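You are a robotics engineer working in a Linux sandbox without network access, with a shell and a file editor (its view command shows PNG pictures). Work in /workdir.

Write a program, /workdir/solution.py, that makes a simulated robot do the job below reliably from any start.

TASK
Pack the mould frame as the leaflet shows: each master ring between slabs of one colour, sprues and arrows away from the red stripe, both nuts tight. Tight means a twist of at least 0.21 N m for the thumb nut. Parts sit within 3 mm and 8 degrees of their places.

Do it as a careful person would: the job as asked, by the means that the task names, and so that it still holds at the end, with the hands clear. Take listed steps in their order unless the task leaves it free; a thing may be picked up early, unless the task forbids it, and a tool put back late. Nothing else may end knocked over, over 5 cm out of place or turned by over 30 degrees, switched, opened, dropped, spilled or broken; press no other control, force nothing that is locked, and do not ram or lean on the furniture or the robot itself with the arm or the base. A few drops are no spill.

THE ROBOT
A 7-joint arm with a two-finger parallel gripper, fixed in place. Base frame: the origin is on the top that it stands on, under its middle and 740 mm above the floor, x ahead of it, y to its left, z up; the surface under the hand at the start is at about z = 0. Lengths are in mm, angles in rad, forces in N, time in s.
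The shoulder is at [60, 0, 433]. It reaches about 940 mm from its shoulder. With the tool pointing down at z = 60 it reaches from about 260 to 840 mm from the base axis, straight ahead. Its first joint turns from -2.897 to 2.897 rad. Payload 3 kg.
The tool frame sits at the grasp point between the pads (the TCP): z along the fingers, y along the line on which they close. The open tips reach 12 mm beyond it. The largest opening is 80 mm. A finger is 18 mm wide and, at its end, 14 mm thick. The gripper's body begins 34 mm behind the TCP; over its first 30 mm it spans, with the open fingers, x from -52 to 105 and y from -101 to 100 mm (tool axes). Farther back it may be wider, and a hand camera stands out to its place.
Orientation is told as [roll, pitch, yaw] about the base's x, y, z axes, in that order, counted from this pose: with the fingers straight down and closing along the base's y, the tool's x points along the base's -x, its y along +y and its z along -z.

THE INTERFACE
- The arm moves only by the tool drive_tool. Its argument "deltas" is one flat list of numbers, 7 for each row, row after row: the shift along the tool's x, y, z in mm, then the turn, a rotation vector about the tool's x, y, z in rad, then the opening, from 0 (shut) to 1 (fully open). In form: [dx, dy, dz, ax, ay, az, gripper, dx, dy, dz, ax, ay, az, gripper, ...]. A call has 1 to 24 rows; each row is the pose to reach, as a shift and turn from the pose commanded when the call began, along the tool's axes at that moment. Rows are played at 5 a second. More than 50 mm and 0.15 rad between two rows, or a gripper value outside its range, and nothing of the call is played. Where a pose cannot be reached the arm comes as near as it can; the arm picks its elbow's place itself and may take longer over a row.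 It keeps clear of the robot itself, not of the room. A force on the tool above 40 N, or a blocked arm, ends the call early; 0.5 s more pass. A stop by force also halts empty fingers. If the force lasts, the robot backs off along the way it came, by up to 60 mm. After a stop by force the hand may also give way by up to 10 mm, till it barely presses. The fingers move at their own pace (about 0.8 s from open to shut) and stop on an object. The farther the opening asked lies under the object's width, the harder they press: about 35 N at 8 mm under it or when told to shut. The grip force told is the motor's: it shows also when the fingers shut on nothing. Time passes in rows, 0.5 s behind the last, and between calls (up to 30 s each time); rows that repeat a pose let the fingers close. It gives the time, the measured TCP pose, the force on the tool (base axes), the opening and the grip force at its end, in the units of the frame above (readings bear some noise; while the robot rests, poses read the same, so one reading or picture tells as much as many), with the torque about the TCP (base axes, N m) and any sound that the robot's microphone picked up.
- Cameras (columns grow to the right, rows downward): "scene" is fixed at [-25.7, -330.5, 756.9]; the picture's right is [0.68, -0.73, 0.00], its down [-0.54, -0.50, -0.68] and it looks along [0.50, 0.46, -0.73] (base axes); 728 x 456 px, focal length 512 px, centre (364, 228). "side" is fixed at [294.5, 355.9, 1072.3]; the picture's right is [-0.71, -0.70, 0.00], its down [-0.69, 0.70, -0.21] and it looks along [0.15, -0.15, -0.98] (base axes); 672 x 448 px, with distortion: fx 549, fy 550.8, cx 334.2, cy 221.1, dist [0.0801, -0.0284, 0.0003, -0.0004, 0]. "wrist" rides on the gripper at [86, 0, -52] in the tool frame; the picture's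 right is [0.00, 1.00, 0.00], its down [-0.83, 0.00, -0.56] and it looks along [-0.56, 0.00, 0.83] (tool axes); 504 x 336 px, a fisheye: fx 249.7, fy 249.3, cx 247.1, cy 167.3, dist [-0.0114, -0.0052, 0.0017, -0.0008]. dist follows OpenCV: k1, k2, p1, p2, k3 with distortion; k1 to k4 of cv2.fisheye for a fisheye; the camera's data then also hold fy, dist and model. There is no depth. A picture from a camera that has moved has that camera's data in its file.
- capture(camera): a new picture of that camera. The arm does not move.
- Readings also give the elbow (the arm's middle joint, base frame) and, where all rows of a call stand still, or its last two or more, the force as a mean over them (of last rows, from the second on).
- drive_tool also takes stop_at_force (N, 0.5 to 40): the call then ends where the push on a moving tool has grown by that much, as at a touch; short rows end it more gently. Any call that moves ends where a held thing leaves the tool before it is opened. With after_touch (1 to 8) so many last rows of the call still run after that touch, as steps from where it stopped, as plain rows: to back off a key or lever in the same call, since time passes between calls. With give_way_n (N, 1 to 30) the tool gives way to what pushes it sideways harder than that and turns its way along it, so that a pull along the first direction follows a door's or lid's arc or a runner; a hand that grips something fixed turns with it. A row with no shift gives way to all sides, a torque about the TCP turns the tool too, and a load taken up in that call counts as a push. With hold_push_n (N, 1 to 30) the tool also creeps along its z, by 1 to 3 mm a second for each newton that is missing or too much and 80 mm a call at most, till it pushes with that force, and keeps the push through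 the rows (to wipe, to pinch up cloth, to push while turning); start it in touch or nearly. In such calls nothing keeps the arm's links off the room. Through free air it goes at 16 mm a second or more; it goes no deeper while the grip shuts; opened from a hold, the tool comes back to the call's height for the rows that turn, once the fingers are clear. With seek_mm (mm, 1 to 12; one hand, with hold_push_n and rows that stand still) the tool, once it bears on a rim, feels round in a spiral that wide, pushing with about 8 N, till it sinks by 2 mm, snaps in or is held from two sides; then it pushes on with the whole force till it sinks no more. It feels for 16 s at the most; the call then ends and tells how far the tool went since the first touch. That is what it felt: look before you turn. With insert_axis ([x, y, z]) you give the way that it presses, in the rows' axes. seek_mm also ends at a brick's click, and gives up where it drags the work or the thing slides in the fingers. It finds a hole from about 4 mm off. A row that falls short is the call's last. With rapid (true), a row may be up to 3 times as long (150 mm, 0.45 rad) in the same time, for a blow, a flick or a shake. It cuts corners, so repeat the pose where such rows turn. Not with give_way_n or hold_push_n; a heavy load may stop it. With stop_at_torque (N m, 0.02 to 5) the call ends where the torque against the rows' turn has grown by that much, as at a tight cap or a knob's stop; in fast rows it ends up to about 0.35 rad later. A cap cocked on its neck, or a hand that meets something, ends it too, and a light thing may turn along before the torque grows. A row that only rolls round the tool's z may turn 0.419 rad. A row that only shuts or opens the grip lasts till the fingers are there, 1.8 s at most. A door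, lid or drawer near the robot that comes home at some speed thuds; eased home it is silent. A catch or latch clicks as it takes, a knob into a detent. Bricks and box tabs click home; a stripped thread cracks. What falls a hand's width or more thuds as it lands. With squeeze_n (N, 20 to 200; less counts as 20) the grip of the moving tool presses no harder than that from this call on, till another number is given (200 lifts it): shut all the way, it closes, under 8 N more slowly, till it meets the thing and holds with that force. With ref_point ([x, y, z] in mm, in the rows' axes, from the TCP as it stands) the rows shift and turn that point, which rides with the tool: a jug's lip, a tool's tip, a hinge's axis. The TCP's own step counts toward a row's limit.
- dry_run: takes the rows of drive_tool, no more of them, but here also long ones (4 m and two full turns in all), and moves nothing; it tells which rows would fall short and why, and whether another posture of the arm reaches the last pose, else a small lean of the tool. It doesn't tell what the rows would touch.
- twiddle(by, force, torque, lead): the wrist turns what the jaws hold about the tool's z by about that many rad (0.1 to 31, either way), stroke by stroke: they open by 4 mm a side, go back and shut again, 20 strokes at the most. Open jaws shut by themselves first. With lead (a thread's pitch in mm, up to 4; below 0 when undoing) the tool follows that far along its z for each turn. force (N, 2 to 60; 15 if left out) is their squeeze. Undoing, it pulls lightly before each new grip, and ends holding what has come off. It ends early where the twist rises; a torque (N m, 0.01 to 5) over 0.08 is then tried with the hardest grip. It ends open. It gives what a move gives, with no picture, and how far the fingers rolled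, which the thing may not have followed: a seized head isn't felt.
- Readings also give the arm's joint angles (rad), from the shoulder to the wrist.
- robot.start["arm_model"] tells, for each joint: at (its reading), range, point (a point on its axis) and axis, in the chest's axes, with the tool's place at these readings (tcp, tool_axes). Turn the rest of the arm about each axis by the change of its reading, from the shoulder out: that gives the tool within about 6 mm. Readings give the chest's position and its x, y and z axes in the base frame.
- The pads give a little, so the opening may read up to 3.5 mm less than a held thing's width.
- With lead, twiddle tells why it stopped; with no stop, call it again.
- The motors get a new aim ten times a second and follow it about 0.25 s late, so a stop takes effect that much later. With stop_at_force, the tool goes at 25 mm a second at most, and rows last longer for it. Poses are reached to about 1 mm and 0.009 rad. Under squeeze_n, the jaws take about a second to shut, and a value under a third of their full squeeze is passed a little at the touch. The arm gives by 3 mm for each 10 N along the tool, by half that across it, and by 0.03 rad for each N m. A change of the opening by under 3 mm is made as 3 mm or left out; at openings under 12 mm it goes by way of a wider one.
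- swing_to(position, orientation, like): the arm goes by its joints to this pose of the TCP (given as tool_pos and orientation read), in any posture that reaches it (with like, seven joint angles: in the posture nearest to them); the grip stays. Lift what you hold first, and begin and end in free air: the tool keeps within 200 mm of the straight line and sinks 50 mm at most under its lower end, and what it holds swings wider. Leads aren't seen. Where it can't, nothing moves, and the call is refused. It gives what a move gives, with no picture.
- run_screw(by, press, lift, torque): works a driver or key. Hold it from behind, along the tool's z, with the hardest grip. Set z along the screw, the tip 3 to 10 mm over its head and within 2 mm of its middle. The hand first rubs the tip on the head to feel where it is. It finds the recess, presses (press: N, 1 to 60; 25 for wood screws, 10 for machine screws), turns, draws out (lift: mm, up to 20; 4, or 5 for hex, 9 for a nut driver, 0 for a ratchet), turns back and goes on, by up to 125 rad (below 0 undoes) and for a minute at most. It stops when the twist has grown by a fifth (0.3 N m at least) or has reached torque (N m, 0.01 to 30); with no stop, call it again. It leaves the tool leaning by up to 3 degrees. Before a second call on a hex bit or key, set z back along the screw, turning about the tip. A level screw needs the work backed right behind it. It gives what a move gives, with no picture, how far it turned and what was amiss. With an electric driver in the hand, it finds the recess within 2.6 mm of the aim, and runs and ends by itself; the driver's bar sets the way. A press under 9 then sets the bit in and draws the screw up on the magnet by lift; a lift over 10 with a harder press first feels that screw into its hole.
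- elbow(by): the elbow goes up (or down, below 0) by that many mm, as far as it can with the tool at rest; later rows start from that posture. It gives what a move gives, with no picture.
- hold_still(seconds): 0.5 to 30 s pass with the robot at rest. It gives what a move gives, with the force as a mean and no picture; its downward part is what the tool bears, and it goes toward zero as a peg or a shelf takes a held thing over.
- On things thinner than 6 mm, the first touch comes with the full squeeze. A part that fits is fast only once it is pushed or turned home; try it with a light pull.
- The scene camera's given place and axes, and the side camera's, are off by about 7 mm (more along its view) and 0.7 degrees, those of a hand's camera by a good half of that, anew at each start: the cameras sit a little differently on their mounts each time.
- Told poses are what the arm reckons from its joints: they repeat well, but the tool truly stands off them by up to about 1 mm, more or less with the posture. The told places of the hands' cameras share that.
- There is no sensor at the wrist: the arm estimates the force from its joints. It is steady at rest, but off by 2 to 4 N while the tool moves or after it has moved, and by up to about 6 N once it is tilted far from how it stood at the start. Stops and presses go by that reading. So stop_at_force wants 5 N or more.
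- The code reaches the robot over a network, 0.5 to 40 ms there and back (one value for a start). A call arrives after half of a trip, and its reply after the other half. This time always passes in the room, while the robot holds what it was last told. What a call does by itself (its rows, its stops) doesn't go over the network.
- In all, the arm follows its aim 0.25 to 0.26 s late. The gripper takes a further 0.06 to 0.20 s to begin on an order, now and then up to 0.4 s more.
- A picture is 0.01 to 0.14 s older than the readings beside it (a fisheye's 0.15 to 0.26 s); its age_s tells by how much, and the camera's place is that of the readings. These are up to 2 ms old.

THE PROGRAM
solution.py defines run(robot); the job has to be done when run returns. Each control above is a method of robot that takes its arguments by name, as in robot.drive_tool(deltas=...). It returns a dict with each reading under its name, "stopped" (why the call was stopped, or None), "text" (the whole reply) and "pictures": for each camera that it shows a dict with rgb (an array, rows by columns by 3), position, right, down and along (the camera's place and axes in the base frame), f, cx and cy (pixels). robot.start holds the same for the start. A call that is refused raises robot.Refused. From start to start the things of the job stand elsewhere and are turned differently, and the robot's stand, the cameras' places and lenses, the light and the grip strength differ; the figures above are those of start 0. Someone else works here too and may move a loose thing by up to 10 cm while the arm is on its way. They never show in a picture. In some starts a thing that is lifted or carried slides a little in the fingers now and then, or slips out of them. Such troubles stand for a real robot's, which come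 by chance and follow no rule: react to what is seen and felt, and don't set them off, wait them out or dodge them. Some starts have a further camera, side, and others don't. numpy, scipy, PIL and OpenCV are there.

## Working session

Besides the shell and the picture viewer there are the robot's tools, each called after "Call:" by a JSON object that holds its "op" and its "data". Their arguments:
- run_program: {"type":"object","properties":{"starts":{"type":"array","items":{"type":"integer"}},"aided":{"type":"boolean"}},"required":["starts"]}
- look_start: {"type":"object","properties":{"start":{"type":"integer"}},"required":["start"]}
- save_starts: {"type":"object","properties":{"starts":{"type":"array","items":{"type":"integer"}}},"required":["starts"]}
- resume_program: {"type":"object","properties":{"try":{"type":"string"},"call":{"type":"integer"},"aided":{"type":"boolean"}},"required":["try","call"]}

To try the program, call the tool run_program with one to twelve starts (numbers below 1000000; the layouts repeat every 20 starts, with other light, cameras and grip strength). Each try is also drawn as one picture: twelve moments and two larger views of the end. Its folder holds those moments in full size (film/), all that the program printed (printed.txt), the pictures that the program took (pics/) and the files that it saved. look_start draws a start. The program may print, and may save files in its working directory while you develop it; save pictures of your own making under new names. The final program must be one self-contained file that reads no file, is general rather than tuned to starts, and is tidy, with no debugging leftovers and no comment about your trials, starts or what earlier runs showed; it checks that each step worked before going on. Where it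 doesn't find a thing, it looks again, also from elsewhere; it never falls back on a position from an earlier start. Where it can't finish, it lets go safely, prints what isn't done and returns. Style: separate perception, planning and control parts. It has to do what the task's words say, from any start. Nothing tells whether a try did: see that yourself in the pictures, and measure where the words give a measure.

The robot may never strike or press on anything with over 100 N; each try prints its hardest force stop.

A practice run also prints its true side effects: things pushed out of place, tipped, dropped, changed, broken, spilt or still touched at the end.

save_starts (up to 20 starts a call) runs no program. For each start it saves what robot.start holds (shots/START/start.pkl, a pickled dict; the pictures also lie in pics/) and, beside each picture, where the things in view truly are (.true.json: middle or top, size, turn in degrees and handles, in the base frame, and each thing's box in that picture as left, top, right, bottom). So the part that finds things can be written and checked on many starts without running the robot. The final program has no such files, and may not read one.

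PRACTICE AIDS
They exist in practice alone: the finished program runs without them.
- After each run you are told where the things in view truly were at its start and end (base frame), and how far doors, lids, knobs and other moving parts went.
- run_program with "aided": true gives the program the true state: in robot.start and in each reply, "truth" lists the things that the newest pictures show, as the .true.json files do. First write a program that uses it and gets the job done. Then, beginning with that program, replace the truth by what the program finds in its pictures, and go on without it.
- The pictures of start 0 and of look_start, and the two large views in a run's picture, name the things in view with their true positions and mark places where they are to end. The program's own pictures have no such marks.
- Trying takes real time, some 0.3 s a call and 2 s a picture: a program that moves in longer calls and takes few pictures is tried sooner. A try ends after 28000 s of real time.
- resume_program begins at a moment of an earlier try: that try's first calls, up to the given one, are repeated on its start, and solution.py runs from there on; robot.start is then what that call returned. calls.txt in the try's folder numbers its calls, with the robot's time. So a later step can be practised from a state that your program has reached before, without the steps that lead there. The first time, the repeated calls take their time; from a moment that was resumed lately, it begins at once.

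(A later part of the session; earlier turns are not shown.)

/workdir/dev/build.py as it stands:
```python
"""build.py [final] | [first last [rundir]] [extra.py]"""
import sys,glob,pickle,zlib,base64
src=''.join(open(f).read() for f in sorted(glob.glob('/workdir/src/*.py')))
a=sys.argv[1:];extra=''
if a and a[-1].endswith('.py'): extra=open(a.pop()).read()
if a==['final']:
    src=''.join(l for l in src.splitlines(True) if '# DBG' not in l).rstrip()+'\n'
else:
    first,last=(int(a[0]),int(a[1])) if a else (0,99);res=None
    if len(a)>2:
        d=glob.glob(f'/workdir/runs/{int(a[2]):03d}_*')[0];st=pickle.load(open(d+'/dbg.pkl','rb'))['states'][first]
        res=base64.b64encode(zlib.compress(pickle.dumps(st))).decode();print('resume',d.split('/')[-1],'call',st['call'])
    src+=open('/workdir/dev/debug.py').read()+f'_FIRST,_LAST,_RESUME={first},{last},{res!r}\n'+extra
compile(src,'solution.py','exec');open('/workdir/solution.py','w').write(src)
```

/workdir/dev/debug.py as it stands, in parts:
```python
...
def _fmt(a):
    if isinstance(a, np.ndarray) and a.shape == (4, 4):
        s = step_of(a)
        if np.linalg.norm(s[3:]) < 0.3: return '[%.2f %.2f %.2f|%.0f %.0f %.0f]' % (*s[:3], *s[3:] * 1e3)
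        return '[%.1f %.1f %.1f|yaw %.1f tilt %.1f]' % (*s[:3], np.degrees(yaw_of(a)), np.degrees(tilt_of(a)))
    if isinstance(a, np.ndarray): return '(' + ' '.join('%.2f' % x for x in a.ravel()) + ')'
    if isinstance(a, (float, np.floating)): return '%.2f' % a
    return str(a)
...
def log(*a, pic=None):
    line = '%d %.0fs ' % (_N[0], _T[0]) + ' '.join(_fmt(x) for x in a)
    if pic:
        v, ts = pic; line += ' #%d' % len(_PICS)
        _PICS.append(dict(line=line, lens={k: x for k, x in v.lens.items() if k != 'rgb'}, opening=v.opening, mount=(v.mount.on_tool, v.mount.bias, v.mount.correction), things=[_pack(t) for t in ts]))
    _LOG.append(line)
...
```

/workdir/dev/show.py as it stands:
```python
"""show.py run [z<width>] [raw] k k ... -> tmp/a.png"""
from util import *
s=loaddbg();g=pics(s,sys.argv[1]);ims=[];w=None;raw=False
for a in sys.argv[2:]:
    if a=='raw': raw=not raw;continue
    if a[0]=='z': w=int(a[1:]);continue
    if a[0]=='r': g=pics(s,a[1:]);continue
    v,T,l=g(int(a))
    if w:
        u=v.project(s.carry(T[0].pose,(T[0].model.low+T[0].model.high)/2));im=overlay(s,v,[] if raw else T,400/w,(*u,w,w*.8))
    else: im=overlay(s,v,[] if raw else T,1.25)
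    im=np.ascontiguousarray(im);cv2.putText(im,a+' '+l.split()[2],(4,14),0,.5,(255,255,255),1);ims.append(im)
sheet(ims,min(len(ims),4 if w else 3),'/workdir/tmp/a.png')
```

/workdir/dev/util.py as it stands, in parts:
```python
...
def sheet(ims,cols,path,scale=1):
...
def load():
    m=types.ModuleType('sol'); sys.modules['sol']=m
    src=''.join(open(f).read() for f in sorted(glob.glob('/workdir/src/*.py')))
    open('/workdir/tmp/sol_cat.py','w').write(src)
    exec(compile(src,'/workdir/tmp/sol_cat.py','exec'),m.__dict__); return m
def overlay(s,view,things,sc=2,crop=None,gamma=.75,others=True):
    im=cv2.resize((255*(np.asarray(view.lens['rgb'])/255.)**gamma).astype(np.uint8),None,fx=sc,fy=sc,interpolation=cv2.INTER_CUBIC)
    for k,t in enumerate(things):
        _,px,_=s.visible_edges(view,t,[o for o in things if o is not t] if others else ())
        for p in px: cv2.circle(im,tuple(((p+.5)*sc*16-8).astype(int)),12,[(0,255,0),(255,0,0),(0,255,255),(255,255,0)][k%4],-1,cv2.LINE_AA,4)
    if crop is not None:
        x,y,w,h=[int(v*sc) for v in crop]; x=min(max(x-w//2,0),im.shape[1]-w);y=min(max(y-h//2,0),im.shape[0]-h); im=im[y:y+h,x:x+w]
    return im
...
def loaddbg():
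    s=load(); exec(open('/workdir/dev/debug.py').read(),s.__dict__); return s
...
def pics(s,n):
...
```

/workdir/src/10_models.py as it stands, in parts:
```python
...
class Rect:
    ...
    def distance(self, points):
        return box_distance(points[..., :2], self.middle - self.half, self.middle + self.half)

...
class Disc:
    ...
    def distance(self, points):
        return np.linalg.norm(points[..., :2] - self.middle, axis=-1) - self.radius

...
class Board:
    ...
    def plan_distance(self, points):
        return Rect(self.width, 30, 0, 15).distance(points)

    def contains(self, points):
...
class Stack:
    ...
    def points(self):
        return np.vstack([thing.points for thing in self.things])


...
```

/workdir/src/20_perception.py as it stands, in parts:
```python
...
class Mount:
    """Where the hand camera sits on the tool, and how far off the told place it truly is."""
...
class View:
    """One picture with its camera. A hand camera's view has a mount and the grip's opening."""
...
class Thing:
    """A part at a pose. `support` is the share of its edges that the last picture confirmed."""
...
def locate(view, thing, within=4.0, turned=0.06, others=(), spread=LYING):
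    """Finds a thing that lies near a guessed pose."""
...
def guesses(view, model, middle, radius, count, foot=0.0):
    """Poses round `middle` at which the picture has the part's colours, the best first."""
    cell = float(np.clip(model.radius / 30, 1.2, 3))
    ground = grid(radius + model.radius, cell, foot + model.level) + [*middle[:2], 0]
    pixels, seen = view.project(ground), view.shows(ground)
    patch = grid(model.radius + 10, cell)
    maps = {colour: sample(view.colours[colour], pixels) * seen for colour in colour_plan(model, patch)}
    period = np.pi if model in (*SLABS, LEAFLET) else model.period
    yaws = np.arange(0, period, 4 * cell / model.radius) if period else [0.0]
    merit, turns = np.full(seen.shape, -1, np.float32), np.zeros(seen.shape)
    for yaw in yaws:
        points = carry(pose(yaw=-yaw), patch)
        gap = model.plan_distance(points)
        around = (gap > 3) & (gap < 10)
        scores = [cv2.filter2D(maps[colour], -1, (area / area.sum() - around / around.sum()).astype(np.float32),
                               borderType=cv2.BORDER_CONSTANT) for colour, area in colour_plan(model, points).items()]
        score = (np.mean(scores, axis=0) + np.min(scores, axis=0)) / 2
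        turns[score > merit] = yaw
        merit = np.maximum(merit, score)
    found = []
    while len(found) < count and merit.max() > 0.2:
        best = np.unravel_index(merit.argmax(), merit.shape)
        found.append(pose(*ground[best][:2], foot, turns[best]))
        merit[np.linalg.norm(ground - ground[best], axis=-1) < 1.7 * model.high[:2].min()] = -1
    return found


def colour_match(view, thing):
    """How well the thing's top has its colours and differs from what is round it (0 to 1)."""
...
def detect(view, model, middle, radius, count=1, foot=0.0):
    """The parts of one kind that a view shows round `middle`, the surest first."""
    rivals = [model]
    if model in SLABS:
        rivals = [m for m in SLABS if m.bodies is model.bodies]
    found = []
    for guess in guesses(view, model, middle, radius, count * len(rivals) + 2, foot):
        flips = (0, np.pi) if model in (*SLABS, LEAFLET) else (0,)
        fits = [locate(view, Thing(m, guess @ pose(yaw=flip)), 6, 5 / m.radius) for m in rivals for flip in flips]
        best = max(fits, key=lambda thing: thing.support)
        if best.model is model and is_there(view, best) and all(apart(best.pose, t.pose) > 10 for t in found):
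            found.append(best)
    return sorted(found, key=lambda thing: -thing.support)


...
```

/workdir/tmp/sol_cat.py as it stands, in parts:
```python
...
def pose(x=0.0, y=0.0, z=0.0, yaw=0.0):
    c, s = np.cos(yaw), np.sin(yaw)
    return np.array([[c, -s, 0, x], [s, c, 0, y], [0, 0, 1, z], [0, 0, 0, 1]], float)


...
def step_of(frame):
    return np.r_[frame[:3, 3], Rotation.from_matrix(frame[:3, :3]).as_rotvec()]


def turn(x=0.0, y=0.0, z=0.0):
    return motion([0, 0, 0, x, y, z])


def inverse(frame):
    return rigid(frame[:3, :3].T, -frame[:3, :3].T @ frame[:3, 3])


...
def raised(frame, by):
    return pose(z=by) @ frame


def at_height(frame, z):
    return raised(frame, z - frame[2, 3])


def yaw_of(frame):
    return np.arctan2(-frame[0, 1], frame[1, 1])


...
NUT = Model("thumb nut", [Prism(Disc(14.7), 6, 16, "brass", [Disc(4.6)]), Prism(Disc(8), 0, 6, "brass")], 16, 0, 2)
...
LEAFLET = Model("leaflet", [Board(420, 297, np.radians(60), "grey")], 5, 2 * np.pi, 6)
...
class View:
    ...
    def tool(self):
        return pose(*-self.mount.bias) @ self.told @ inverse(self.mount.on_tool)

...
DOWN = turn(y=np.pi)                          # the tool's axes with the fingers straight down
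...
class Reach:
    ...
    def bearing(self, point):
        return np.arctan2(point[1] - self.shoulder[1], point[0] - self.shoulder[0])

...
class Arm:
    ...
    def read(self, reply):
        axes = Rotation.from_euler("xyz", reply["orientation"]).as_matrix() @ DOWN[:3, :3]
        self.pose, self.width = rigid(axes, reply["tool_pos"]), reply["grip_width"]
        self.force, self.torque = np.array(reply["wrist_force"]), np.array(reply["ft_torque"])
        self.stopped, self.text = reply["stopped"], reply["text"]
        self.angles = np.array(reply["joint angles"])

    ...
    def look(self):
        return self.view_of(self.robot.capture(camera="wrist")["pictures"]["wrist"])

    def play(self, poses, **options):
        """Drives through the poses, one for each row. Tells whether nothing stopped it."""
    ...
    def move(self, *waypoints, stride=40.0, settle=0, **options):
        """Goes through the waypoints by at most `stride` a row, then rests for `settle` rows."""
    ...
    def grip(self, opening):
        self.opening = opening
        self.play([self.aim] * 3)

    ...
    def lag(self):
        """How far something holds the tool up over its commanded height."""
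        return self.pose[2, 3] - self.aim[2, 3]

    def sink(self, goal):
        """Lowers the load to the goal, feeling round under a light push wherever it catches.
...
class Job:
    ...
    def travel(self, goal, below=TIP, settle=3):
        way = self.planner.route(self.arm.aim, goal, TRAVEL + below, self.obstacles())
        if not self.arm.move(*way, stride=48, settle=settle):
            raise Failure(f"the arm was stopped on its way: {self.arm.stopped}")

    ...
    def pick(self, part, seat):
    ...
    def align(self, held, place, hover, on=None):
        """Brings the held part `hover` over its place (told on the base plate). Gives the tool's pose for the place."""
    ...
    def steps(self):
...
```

View /workdir/runs/016_start0/film.png

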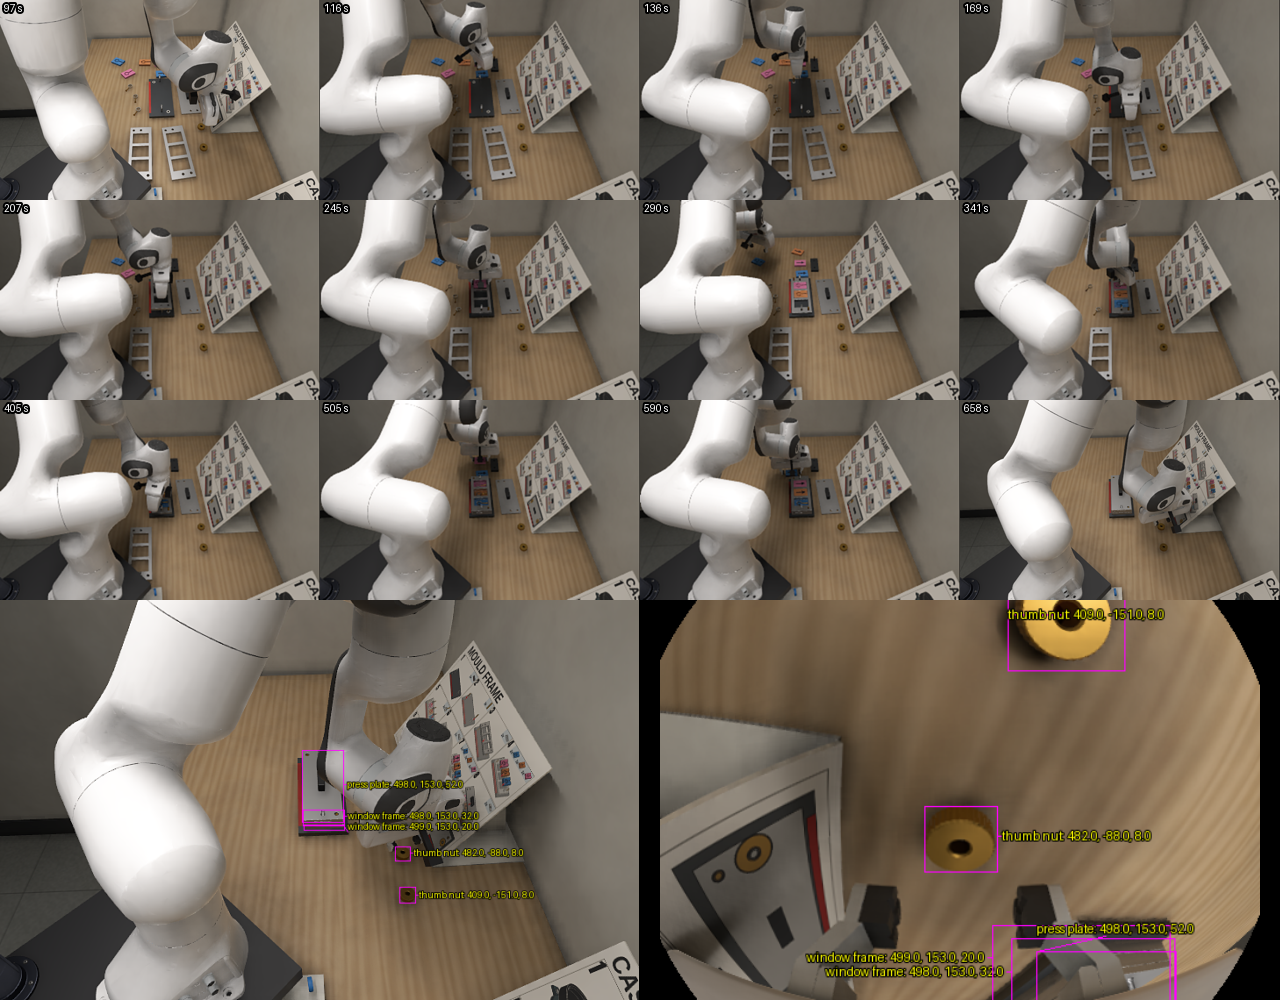

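View /workdir/tmp/a.png

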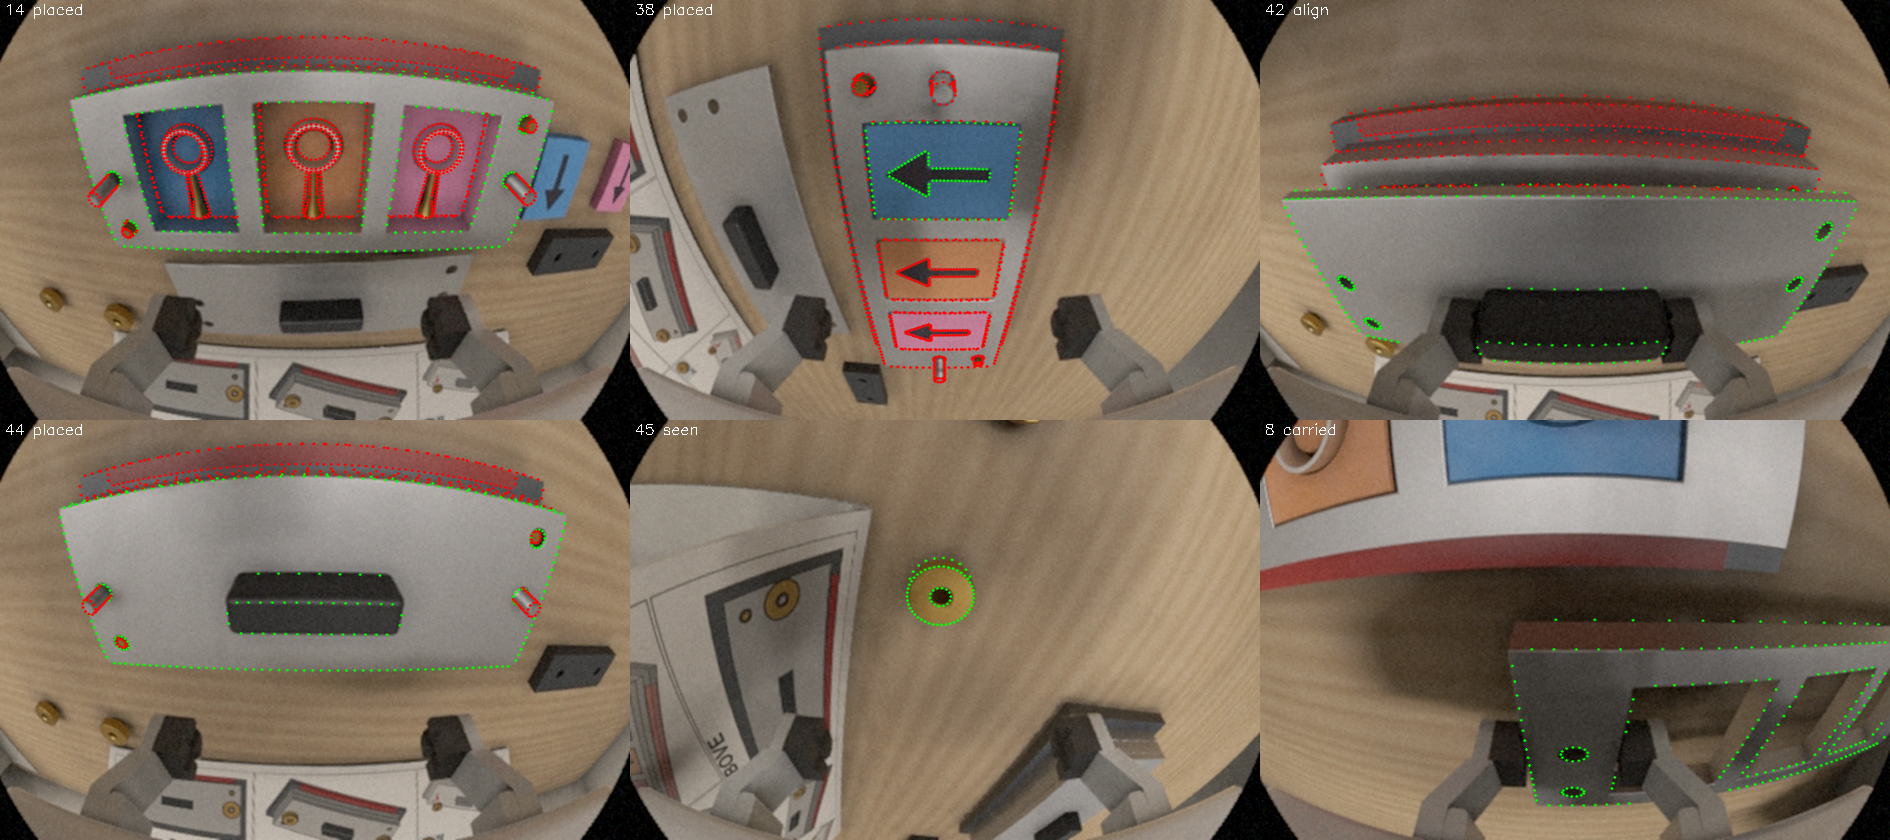

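```bash
cd /workdir
python3 - <<'EOF'
import sys;sys.path.insert(0,'dev')
from util import *
F=sorted(glob.glob('runs/014*/pics/*wrist.png'));print(len(F))
sheet([cv2.imread(F[k])[:,:,::-1] for k in (1,6,7,8,9,10)],3,'tmp/a.png')
EOF
```

```text
14
```

View /workdir/tmp/a.png

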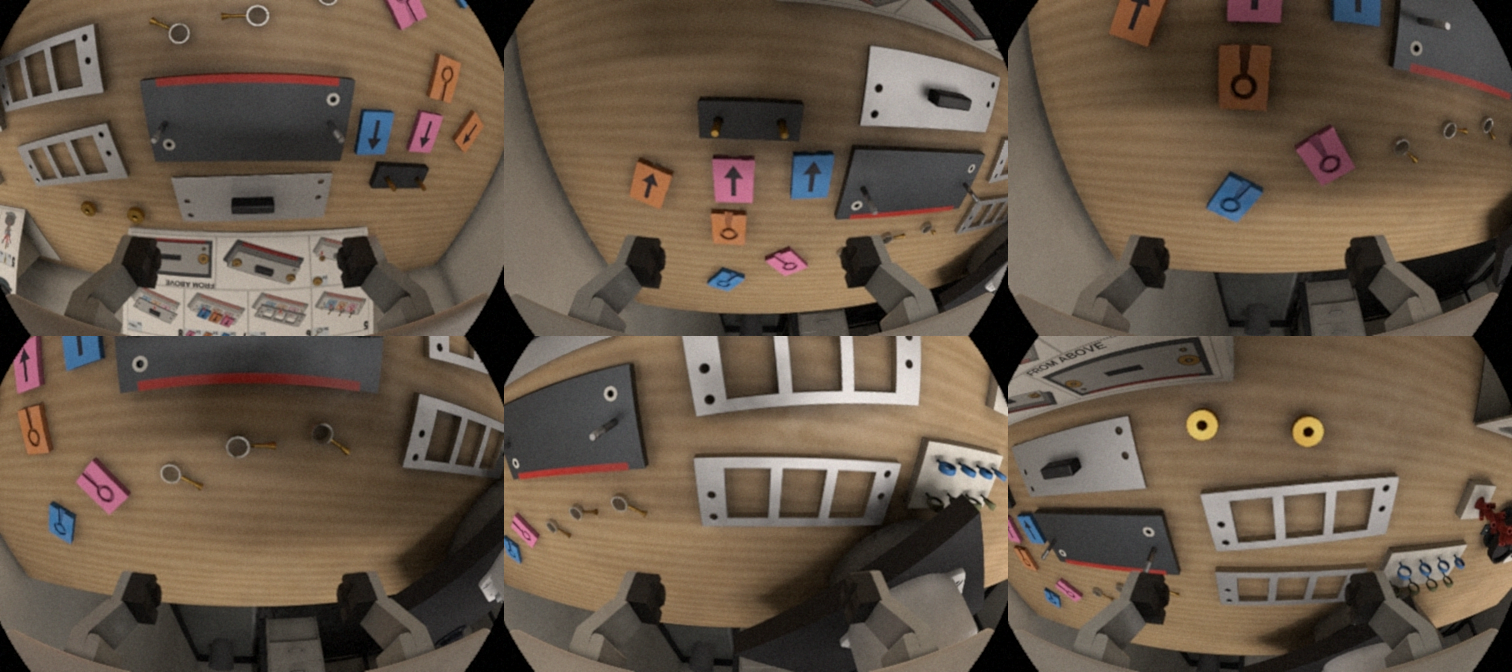

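```bash
cd /workdir && python3 - <<'EOF'
p='src/10_models.py';s=open(p).read()
s=s.replace('''        return Rect(self.width, 30, 0, 15).distance(points)
''','''        """Counts a strip along the foot; what rises behind it is neither part nor bench."""
        return np.where(points[..., 1] < 16, Rect(self.width, 40, 0, 20).distance(points), np.inf)
''')
open(p,'w').write(s)
EOF
cat > tmp/l1.py <<'EOF'
import sys,json,time;sys.path.insert(0,'dev')
from util import *
s=loaddbg();g=pics(s,14);st=g.states[0]
m=s.Mount();m.on_tool,m.bias,m.correction=st['on'],st['bias'],st['corr'];M=st['mould'][1]
f=sorted(glob.glob('runs/014*/pics/*wrist.png'))[1];j=json.load(open(f[:-3]+'json'));j['rgb']=cv2.imread(f)[:,:,::-1].copy()
v=s.View(j,m);t=time.time()
G=s.guesses(v,s.LEAFLET,M[:,3],300,3);print(time.time()-t)
T=[]
for q in G:
    for fl in (0,np.pi):
        x=s.locate(v,s.Thing(s.LEAFLET,q@s.pose(yaw=fl)),10,.04);print(s._fmt(s.inverse(M)@x.pose),x.support,s.colour_match(v,x));T.append(x)
sheet([overlay(s,v,[max(T,key=lambda t:t.support)],2)],1,'tmp/a.png')
EOF
sed -i 's/period = np.pi if model in (\*SLABS, LEAFLET) else/period = np.pi if model in SLABS else/; s/flips = (0, np.pi) if model in (\*SLABS, LEAFLET) else/flips = (0, np.pi) if model in SLABS else/' src/20_perception.py; python3 tmp/l1.py
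```

```text
2.2364604473114014
[-4.89 203.86 -0.00|0 0 -1] 1.0 0.10245823860168457
[0.5 203.9 -0.0|yaw 179.9 tilt 0.0] 0.7521696 -0.39943546056747437
[-112.3 616.3 -0.0|yaw -132.1 tilt 0.0] 0.33210763 0.003026604652404785
[-108.8 619.9 -0.0|yaw 47.8 tilt 0.0] 0.34603354 -0.0001074671745300293
[-107.70 80.16 -0.00|0 0 53] 0.33850396 0.5185287594795227
[-102.2 80.1 -0.0|yaw -176.9 tilt 0.0] 0.42061555 -0.5544173717498779
```

View /workdir/tmp/a.png

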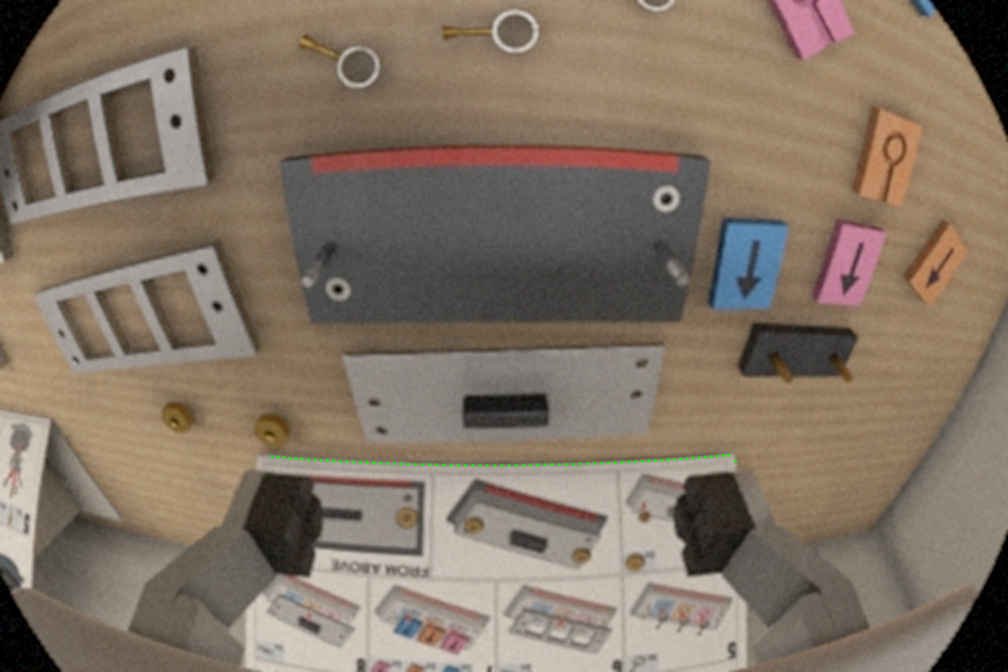

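```bash
cd /workdir && cat > tmp/x6.py <<'EOF'
def _before(job):
    job.bench.append(Thing(LEAFLET,job.mould.pose@pose(-5,199)))
def _extra(job):
    arm=job.arm
    model,seat,hover,short=job.steps()[14]
    world=job.mould.pose@seat
    part=max([t for t in job.bench if t.model is model],key=lambda t:t.pose[0,3])
    held,grasp,place=job.pick(part,world)
    place=inverse(job.mould.pose)@place
    goal=job.align(held,place,hover)
    def tr():
        r=job.robot.capture(camera='wrist')
        log('truth',[ (t['centre'],t['yaw'],t['tilt'],t['foot_top_z']) for t in r['truth'] if 'nut' in t['name'] and t['centre'][2]>20])
    for z in np.arange(2,-8,-1.):
        arm.play([raised(goal,z)]*3);log(z,arm.lag(),arm.force)
        if arm.lag()>1.5: break
    v=arm.look();log('on',pic=(v,[Thing(NUT,v.tool@held.pose),job.mould]));tr()
    arm.sink(raised(arm.aim,-.6))
    log('after rub',inverse(goal)@arm.pose,arm.lag())
    arm.play([at_height(arm.aim,arm.pose[2,3]-.5)]*3)
    for by in (6.28,6.28,12.56):
        r=job.robot.twiddle(by=by,lead=1.25,torque=.33,force=20);arm.read(r)
        log('tw',inverse(goal)@arm.pose,arm.force,arm.torque,arm.width,arm.angles)
        v=arm.look();log('on',pic=(v,[Thing(NUT,world),job.mould]));tr()
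EOF
python3 dev/build.py 14 13 16 tmp/x6.py
```

```text
resume 016_start0 call 469
```

Call:
{"op": "resume_program", "data": {"try": "016_start0", "call": 469, "aided": true}}

```text
start 0: the program ran to its end; ended at 798 s after 37 calls; force stops 0; side effects: none; picture: runs/017_start0/film.png
truly, at the start (base frame, mm): guide pin middle [744.0, 278.0, 23.0], turned 43.0 degrees; guide pin middle [700.0, 237.0, 23.0], turned 43.0 degrees; window frame middle [235.0, 15.0, 6.0], turned -135.0 degrees; window frame middle [333.0, -85.0, 6.0], turned -129.0 degrees; pink rubber bed middle [508.0, 389.0, 6.0], turned -99.0 degrees; pink rubber cover middle [682.0, 325.0, 6.0], turned -137.0 degrees; master ring middle [441.0, 310.0, 5.0], turned 104.0 degrees; orange rubber bed middle [631.0, 390.0, 6.0], turned -138.0 degrees; orange rubber cover middle [749.0, 405.0, 6.0], turned -162.0 degrees; master ring middle [414.0, 234.0, 5.0], turned 135.0 degrees; blue rubber bed middle [539.0, 505.0, 6.0], turned -168.0 degrees; blue rubber cover middle [623.0, 258.0, 6.0], turned -133.0 degrees; master ring middle [364.0, 172.0, 5.0], turned 105.0 degrees; press plate middle [592.0, 69.0, 14.0], turned -133.0 degrees; thumb nut middle [482.0, -88.0, 8.0], turned 61.0 degrees; thumb nut middle [409.0, -151.0, 8.0], turned 82.0 degrees
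truly, at the end (base frame, mm): guide pin middle [545.0, 241.0, 24.0], turned -105.0 degrees; window frame middle [498.0, 153.0, 32.0], turned 45.0 degrees; window frame middle [499.0, 153.0, 20.0], turned 45.0 degrees; pink rubber bed middle [540.0, 194.0, 20.0], turned -135.0 degrees; pink rubber cover middle [540.0, 194.0, 32.0], turned -135.0 degrees; master ring middle [460.0, 109.0, 26.0], turned -135.0 degrees; orange rubber bed middle [499.0, 153.0, 20.0], turned -135.0 degrees; orange rubber cover middle [498.0, 153.0, 32.0], turned -135.0 degrees; master ring middle [543.0, 191.0, 26.0], turned -135.0 degrees; blue rubber cover middle [457.0, 112.0, 32.0], turned -135.0 degrees; master ring middle [501.0, 150.0, 26.0], turned -135.0 degrees; press plate middle [498.0, 153.0, 52.0], turned 45.0 degrees; thumb nut middle [566.0, 221.0, 54.0], turned 59.0 degrees; thumb nut middle [409.0, -151.0, 8.0], turned 82.0 degrees; frame base plate middle [498.0, 153.0, 29.0], turned -135.0 degrees; pin block middle [722.0, 258.0, 7.0], turned -137.0 degrees
```

```bash
cd /workdir && cat runs/017*/log.txt | cut -c 1-500
```

```text
470 652s fly [496.0 -101.1 85.0|yaw -45.0 tilt 180.0] 100.00 (-0.23 0.48 -0.00 2.50 -0.01 0.15 0.57)
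472 654s seen thumb nut [481.58 -87.23 0.00|0 0 0] 0.55 1.42 [0.0 0.0 16.0|yaw -45.0 tilt 180.0] #0
474 656s close [-0.29 0.32 0.00|0 0 0] 0.59 #1
477 660s shut 28.60 [0.12 -0.06 0.09|-1 0 1] 0.58 #2
480 664s slide [-0.25 -0.12 -0.04|2 28 -0] mould [0.26 -0.17 -0.43|2 -1 -1]
480 664s align [0.44 0.23 -0.17|-1 28 -5] 0.61 0.56 #3
482 667s 2.00 0.08 (0.30 1.10 1.10)
483 668s 1.00 -0.12 (-0.30 1.00 1.30)
484 669s 0.00 0.38 (0.00 1.00 1.30)
485 670s -1.00 -0.32 (0.70 1.20 1.20)
486 671s -2.00 0.28 (0.70 1.50 1.20)
487 672s -3.00 -0.92 (-0.30 1.00 0.10)
488 674s -4.00 0.08 (0.30 0.80 2.60)
489 675s -5.00 1.08 (-0.20 0.50 5.50)
490 676s -6.00 2.08 (-1.20 0.10 8.00)
491 676s on #4
492 676s truth [([566.0, 221.0, 59.0], 61.0, 0, [51.0, 67.0])]
493 677s caught 0.00 2.68 [0.22 -0.43 -2.69|3 2 3] (-1.30 0.00 8.00) (-0.03 0.19 0.21)
494 680s caught 0.00 2.68 [0.22 -0.43 -2.69|3 2 3] (-5.20 -0.20 9.40) (-0.02 0.17 0.21)
495 683s caught 0.00 2.68 [0.22 -0.43 -2.69|5 2 3] (-3.60 -1.40 9.10) (-0.04 0.18 0.21)
496 686s after rub [0.40 -0.45 3.91|3 2 3] 2.68
498 716s !! twiddle {'by': 6.28, 'lead': 1.25, 'torque': 0.33, 'force': 20} mean force: [-0.74, 1.48, 1.91] / fingers rolled: 6.283 / strokes: 3
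498 716s tw [0.15 -0.59 5.02|13 -1 1] (-0.70 1.40 1.90) (-0.02 -0.12 0.07) 44.60 (0.56 0.73 -0.12 2.12 0.17 0.31 1.10)
499 716s on #5
500 716s truth [([566.0, 221.0, 58.0], 60.0, 0, [50.0, 66.0])]
501 745s !! twiddle {'by': 6.28, 'lead': 1.25, 'torque': 0.33, 'force': 20} mean force: [-0.5, 2.39, 1.85] / fingers rolled: 6.283 / strokes: 3
501 745s tw [0.18 -0.31 6.22|22 5 9] (-0.50 2.30 1.90) (-0.15 -0.25 0.08) 44.60 (0.59 0.73 -0.14 2.10 0.22 0.33 1.07)
502 745s on #6
503 745s truth [([566.0, 221.0, 57.0], 60.0, 0, [49.0, 65.0])]
504 798s !! twiddle {'by': 12.56, 'lead': 1.25, 'torque': 0.33, 'force': 20} mean force: [1.19, 0.36, 0.79] / fingers rolled: 12.566 / strokes: 5
504 798s tw [0.38 -0.32 8.41|22 3 16] (1.20 0.30 0.80) (0.06 0.13 0.15) 44.60 (0.65 0.75 -0.20 2.10 0.33 0.33 1.00)
505 798s on #7
506 798s truth [([566.0, 221.0, 54.0], 59.0, 0, [46.0, 62.0])]
506 798s real 317.95 cpu 1.97
```

```bash
cd /workdir && cat > tmp/x7.py <<'EOF'
def _extra(job):
    arm=job.arm;arm.aim=arm.pose;arm.opening=44.6
    world=job.mould.pose@pose(-96,0,44)
    def tr():
        r=job.robot.capture(camera='wrist')
        log('truth',[ t for t in r['truth'] if 'nut' in t['name'] and t['centre'][2]>20])
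    t0=_tm.time()
    r=job.robot.twiddle(by=20,lead=1.25,torque=.33,force=20);arm.read(r)
    log('tw',arm.pose,arm.force,arm.torque,arm.width,arm.angles,_tm.time()-t0,{k:v for k,v in r.items() if k not in ('text','truth','pictures')})
    v=arm.look();log('on',pic=(v,[Thing(NUT,world),job.mould]));tr()
    arm.aim=arm.pose;t0=_tm.time()
    h=pose(*arm.pose[:3,3],yaw_of(arm.pose))@DOWN
    arm.play([h]*3);log('free',inverse(h)@arm.pose,arm.force,arm.torque)
    arm.grip(0);log('shut',inverse(h)@arm.pose,arm.force,arm.torque,arm.width)
    for a in (.01,.02,.03,.04,.05,.06,.08,.1,.12,.15,.2,.25,.3,.4,.5,.6):
        arm.play([h@turn(z=a)]*3);log(a,inverse(h)@arm.pose,arm.force,arm.torque)
    log(_tm.time()-t0)
    tr()
    arm.grip(45);tr()
EOF
python3 dev/build.py 14 13 16 tmp/x7.py
```

```text
resume 016_start0 call 469
```

Call:
{"op": "resume_program", "data": {"try": "017_start0", "call": 504, "aided": true}}

```text
start 0: the program ran to its end; ended at 883 s after 24 calls; force stops 0; side effects: none; picture: runs/018_start0/film.png
truly, at the start (base frame, mm): guide pin middle [744.0, 278.0, 23.0], turned 43.0 degrees; guide pin middle [700.0, 237.0, 23.0], turned 43.0 degrees; window frame middle [235.0, 15.0, 6.0], turned -135.0 degrees; window frame middle [333.0, -85.0, 6.0], turned -129.0 degrees; pink rubber bed middle [508.0, 389.0, 6.0], turned -99.0 degrees; pink rubber cover middle [682.0, 325.0, 6.0], turned -137.0 degrees; master ring middle [441.0, 310.0, 5.0], turned 104.0 degrees; orange rubber bed middle [631.0, 390.0, 6.0], turned -138.0 degrees; orange rubber cover middle [749.0, 405.0, 6.0], turned -162.0 degrees; master ring middle [414.0, 234.0, 5.0], turned 135.0 degrees; blue rubber bed middle [539.0, 505.0, 6.0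], turned -168.0 degrees; blue rubber cover middle [623.0, 258.0, 6.0], turned -133.0 degrees; master ring middle [364.0, 172.0, 5.0], turned 105.0 degrees; press plate middle [592.0, 69.0, 14.0], turned -133.0 degrees; thumb nut middle [482.0, -88.0, 8.0], turned 61.0 degrees; thumb nut middle [409.0, -151.0, 8.0], turned 82.0 degrees
truly, at the end (base frame, mm): guide pin middle [545.0, 241.0, 24.0], turned -105.0 degrees; window frame middle [498.0, 153.0, 32.0], turned 45.0 degrees; window frame middle [499.0, 152.0, 20.0], turned 45.0 degrees; press plate middle [498.0, 153.0, 52.0], turned 45.0 degrees; thumb nut middle [566.0, 220.0, 52.0], turned 26.0 degrees; thumb nut middle [409.0, -151.0, 8.0], turned 82.0 degrees; frame base plate middle [498.0, 153.0, 29.0], turned -135.0 degrees; pin block middle [722.0, 258.0, 7.0], turned -137.0 degrees; mould frame leaflet middle [705.0, -55.0, 133.0], turned -135.0 degrees
```

```bash
cd /workdir && cat runs/018*/log.txt | cut -c 1-900
```

```text
470 860s !! twiddle {'by': 20, 'lead': 1.25, 'torque': 0.33, 'force': 20} mean force: [-0.89, 1.66, 1.52] / fingers rolled: 13.91 / strokes: 6
470 860s tw [566.4 219.8 61.6|yaw -73.0 tilt 178.1] (-0.60 1.60 1.40) (-0.17 -0.04 -0.03) 44.80 (0.76 0.78 -0.29 2.08 0.50 0.36 1.35) 198.03 {'stopped': None, 'time': 860.0, 'tool_pos': [566.4, 219.8, 61.6], 'orientation': [-0.005, -0.033, -1.274], 'wrist_force': [-0.6, 1.6, 1.4], 'mean force': [-0.89, 1.66, 1.52], 'ft_torque': [-0.17, -0.04, -0.03], 'grip_width': 44.8, 'grip_force': 0.1, 'joint angles': [0.764, 0.777, -0.29, 2.08, 0.503, 0.361, 1.351], 'elbow': [277.1, 174.7, 603.1], 'chest position': [-0.0, -0.0, 433.0], 'chest axes': [[1.0, 0.0, 0.0], [0.0, 1.0, 0.0], [0.0, 0.0, 1.0]], 'fingers rolled': 13.91, 'strokes': 6}
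471 860s on #0
472 860s truth [{'name': 'thumb nut', 'centre': [566.0, 220.0, 52.0], 'size': [30.0, 30.0, 16.0], 'yaw': 31.0, 'tilt': 0, 'foot_top_z': [44.0, 60.0]}]
473 861s free [0.49 -0.58 0.10|-0 -4 -2] (-0.40 1.90 1.70) (-0.08 -0.01 0.16)
474 863s shut [0.49 -0.58 0.20|-0 -5 -0] (0.20 2.10 1.70) (0.03 -0.23 0.14) 28.60
475 864s 0.01 [0.59 -0.55 0.20|0 -6 7] (0.60 1.80 1.70) (-0.14 0.11 0.31)
476 865s 0.02 [0.59 -0.55 0.20|0 -6 14] (-0.70 1.40 1.70) (0.00 -0.26 0.22)
477 866s 0.03 [0.59 -0.55 0.20|0 -5 19] (-1.60 1.40 2.50) (-0.09 -0.06 0.23)
478 867s 0.04 [0.68 -0.52 0.20|2 0 34] (-1.30 1.20 1.80) (-0.07 -0.21 0.32)
479 868s 0.05 [0.68 -0.52 0.20|0 0 38] (-1.60 1.00 2.80) (-0.17 0.23 0.27)
480 870s 0.06 [0.78 -0.49 0.20|0 -2 49] (-2.30 1.60 3.10) (-0.20 0.08 0.34)
481 871s 0.08 [0.59 -0.55 0.20|0 0 68] (-2.20 3.50 2.00) (-0.04 -0.29 0.39)
482 872s 0.10 [0.59 -0.55 0.30|0 0 87] (-1.30 1.60 1.60) (-0.04 -0.34 0.34)
483 873s 0.12 [0.59 -0.55 0.30|0 0 108] (-0.70 2.00 2.40) (0.04 0.21 0.42)
484 874s 0.15 [0.59 -0.55 0.30|0 0 136] (-0.40 1.80 1.60) (-0.17 -0.33 0.41)
485 875s 0.20 [0.97 -0.44 0.30|0 0 183] (-0.50 2.20 1.00) (-0.11 -0.29 0.41)
486 876s 0.25 [0.30 -0.64 0.30|1 0 236] (-1.20 1.60 1.20) (-0.34 -0.16 0.33)
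487 878s 0.30 [0.11 -0.70 0.30|0 0 284] (0.10 1.80 1.70) (-0.35 -0.12 0.41)
488 879s 0.40 [0.3 -0.6 0.3|yaw 22.4 tilt 0.0] (1.10 1.70 2.70) (-0.15 -0.27 0.19)
489 880s 0.50 [0.0 -0.8 0.3|yaw 28.3 tilt 0.1] (-1.30 0.20 4.20) (-0.11 -0.30 -0.02)
490 881s 0.60 [0.2 -0.8 0.3|yaw 34.2 tilt 0.0] (1.40 1.80 2.60) (-0.16 0.22 -0.05)
490 881s 87.67
491 881s truth [{'name': 'thumb nut', 'centre': [566.0, 220.0, 52.0], 'size': [30.0, 30.0, 16.0], 'yaw': 26.0, 'tilt': 0, 'foot_top_z': [44.0, 60.0]}]
493 882s truth [{'name': 'thumb nut', 'centre': [566.0, 220.0, 52.0], 'size': [30.0, 30.0, 16.0], 'yaw': 26.0, 'tilt': 0, 'foot_top_z': [44.0, 60.0]}]
493 882s real 292.84 cpu 1.29
```

```bash
cd /workdir && cut -c 1-260 runs/018*/replies.txt | sed -E 's/q \[.*\] \|/|/'; cat runs/018*/printed.txt | head; python3 dev/show.py 17 z200 1 2 3 4 5 7 r18 0 raw 0
```

```text
470 twiddle {'by': 20, 'lead': 1.25, 'torque': 0.33, 'force': 20} rows 0 t 860.0 p [566.4, 219.8, 61.6] o [-0.005, -0.033, -1.274] F [-0.6, 1.6, 1.4] M [-0.17, -0.04, -0.03] g 44.8 0.1 | mean force: [-0.89, 1.
473 drive_tool {} rows 3 t 861.3 p [565.7, 220.1, 61.5] o [0.0, -0.004, -1.272] F [-0.4, 1.9, 1.7] M [-0.08, -0.01, 0.16] g 44.8 0.0 | mean force: [-0.29, 1.97, 1.64]
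474 drive_tool {} rows 3 t 862.8 p [565.7, 220.1, 61.4] o [0.0, -0.005, -1.274] F [0.2, 2.1, 1.7] M [0.03, -0.23, 0.14] g 28.6 34.9 | mean force: [-0.2, 1.9, 1.89]
475 drive_tool {} rows 3 t 864.0 p [565.7, 220.2, 61.4] o [0.0, -0.006, -1.281] F [0.6, 1.8, 1.7] M [-0.14, 0.11, 0.31] g 28.6 34.9 | mean force: [-0.43, 1.56, 2.04]
476 drive_tool {} rows 3 t 865.1 p [565.7, 220.2, 61.4] o [0.0, -0.006, -1.288] F [-0.7, 1.4, 1.7] M [0.0, -0.26, 0.22] g 28.6 34.3 | mean force: [-0.5, 1.58, 2.08]
477 drive_tool {} rows 3 t 866.3 p [565.7, 220.2, 61.4] o [0.0, -0.005, -1.293] F [-1.6, 1.4, 2.5] M [-0.09, -0.06, 0.23] g 28.6 34.8 | mean force: [-0.51, 1.58, 2.09]
478 drive_tool {} rows 3 t 867.4 p [565.7, 220.3, 61.4] o [-0.002, 0.0, -1.308] F [-1.3, 1.2, 1.8] M [-0.07, -0.21, 0.32] g 28.6 35.1 | mean force: [-0.54, 1.09, 2.0]
479 drive_tool {} rows 3 t 868.5 p [565.7, 220.3, 61.4] o [0.0, 0.0, -1.312] F [-1.6, 1.0, 2.8] M [-0.17, 0.23, 0.27] g 28.6 35.4 | mean force: [-0.73, 1.27, 2.07]
480 drive_tool {} rows 3 t 869.7 p [565.7, 220.4, 61.4] o [0.0, -0.002, -1.323] F [-2.3, 1.6, 3.1] M [-0.2, 0.08, 0.34] g 28.6 34.4 | mean force: [-1.02, 1.62, 2.01]
481 drive_tool {} rows 3 t 870.8 p [565.7, 220.2, 61.4] o [0.0, 0.0, -1.342] F [-2.2, 3.5, 2.0] M [-0.04, -0.29, 0.39] g 28.6 35.0 | mean force: [-2.98, 3.31, 2.51]
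482 drive_tool {} rows 3 t 872.0 p [565.7, 220.2, 61.3] o [0.0, 0.0, -1.361] F [-1.3, 1.6, 1.6] M [-0.04, -0.34, 0.34] g 28.6 34.4 | mean force: [-1.43, 2.11, 1.86]
483 drive_tool {} rows 3 t 873.1 p [565.7, 220.2, 61.3] o [0.0, 0.0, -1.382] F [-0.7, 2.0, 2.4] M [0.04, 0.21, 0.42] g 28.6 34.7 | mean force: [-0.86, 1.5, 2.22]
484 drive_tool {} rows 3 t 874.2 p [565.7, 220.2, 61.3] o [0.0, 0.0, -1.41] F [-0.4, 1.8, 1.6] M [-0.17, -0.33, 0.41] g 28.6 35.0 | mean force: [-0.3, 1.68, 1.92]
485 drive_tool {} rows 3 t 875.4 p [565.7, 220.6, 61.3] o [0.0, 0.0, -1.457] F [-0.5, 2.2, 1.0] M [-0.11, -0.29, 0.41] g 28.8 34.8 | mean force: [0.03, 1.78, 1.21]
486 drive_tool {} rows 3 t 876.5 p [565.7, 219.9, 61.3] o [-0.001, 0.0, -1.51] F [-1.2, 1.6, 1.2] M [-0.34, -0.16, 0.33] g 29.0 34.8 | mean force: [-0.63, 1.77, 1.65]
487 drive_tool {} rows 3 t 877.7 p [565.7, 219.7, 61.3] o [0.0, 0.0, -1.558] F [0.1, 1.8, 1.7] M [-0.35, -0.12, 0.41] g 29.2 35.2 | mean force: [-0.95, 2.07, 1.98]
488 drive_tool {} rows 3 t 878.8 p [565.7, 219.9, 61.3] o [0.0, 0.0, -1.665] F [1.1, 1.7, 2.7] M [-0.15, -0.27, 0.19] g 29.3 34.8 | mean force: [0.35, 1.52, 2.9]
489 drive_tool {} rows 3 t 880.0 p [565.6, 219.6, 61.3] o [-0.002, 0.0, -1.768] F [-1.3, 0.2, 4.2] M [-0.11, -0.3, -0.02] g 29.2 35.1 | mean force: [-0.49, 0.99, 3.7]
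490 drive_tool {} rows 3 t 881.1 p [565.6, 219.8, 61.3] o [0.0, 0.0, -1.871] F [1.4, 1.8, 2.6] M [-0.16, 0.22, -0.05] g 28.6 35.0 | mean force: [0.28, 1.9, 2.55]
492 drive_tool {} rows 3 t 882.5 p [565.6, 219.8, 61.3] o [0.0, 0.0, -1.871] F [0.3, 1.7, 2.1] M [-0.17, 0.0, -0.02] g 44.6 0.1 | mean force: [0.31, 1.71, 2.14]
```

View /workdir/tmp/a.png

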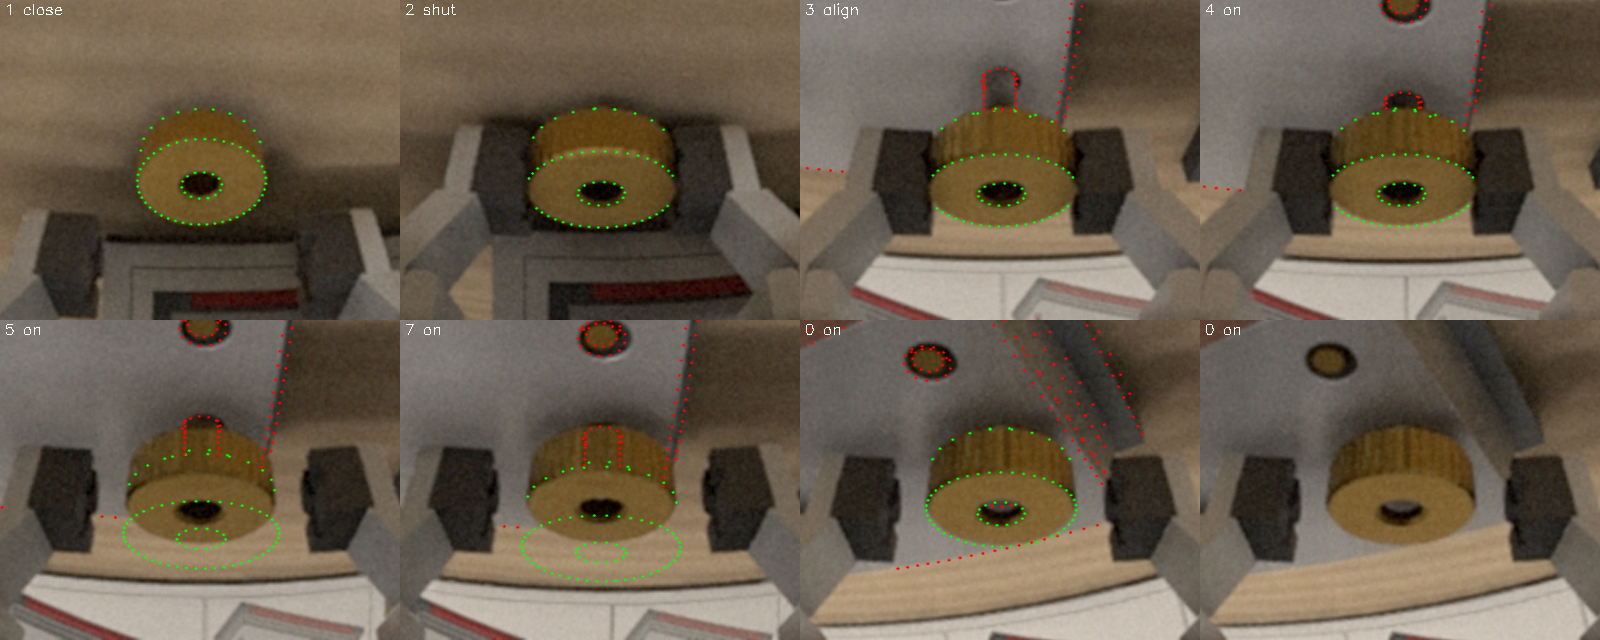

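```bash
cd /workdir
tail -n 1 runs/018*/calls.txt; cat > tmp/x8.py <<'EOF'
def _before(job):
    job.bench.append(Thing(LEAFLET,job.mould.pose@pose(-5,199)))
def _extra(job):
    arm=job.arm;arm.aim=arm.pose;arm.opening=45
    arm.move(raised(arm.aim,40))
    model,seat,hover,short=job.steps()[15]
    world=job.mould.pose@seat
    part=min([t for t in job.bench if t.model is model],key=lambda t:t.pose[0,3])
    held,grasp,place=job.pick(part,world)
    place=inverse(job.mould.pose)@place
    goal=job.mould.pose@place@inverse(held.pose)
    goal=pose(*goal[:3,3],job.reach.bearing(goal[:,3])+job.reach.roll_middle+2.6)@DOWN
    job.travel(raised(goal,4),below=16)
    for z in (-2,-4,-6.3):
        arm.play([raised(goal,z)]*3);log(z,arm.lag(),arm.force,arm.torque,arm.angles)
    h=arm.aim
    for k in range(10):
        t0=_tm.time()
        for half in (0,1):
            ok=arm.play([h@turn(z=5.236*(i+1+7*half)/14) for i in range(7)],stop_at_torque=.2);log('turned',k,ok,step_of(inverse(h)@arm.pose),arm.force,arm.torque,arm.width,arm.angles)
            if not ok: break
        if not ok: break
        arm.opening=38;arm.play([arm.aim])
        h=raised(h,-1.04 if k else 0)
        for half in (0,1): arm.play([h@turn(z=5.236*(13-i-7*half)/14) for i in range(7)])
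        log('back',inverse(h)@arm.pose,arm.force,arm.torque,arm.width,arm.angles)
        arm.opening=0;arm.play([arm.aim]);log('shut',inverse(h)@arm.pose,arm.force,arm.torque,arm.width,_tm.time()-t0)
    h=arm.aim
    arm.opening=38;arm.play([h,h]);log('open',inverse(h)@arm.pose,arm.torque)
    arm.play([h@turn(z=-.2)]*3);log('open -',arm.torque)
    arm.play([h]*3);log('open +',inverse(h)@arm.pose,arm.torque)
    arm.opening=0;arm.play([h,h]);log('shut',inverse(h)@arm.pose,arm.torque,arm.width)
    for a in np.arange(1,9)*.07:
        arm.play([h@turn(z=a)]*2);log(a,inverse(arm.aim)@arm.pose,arm.torque,arm.width)
    arm.grip(40)
EOF
python3 dev/build.py 14 13 16 tmp/x8.py
```

```text
528 882.5 s capture
resume 016_start0 call 469
```

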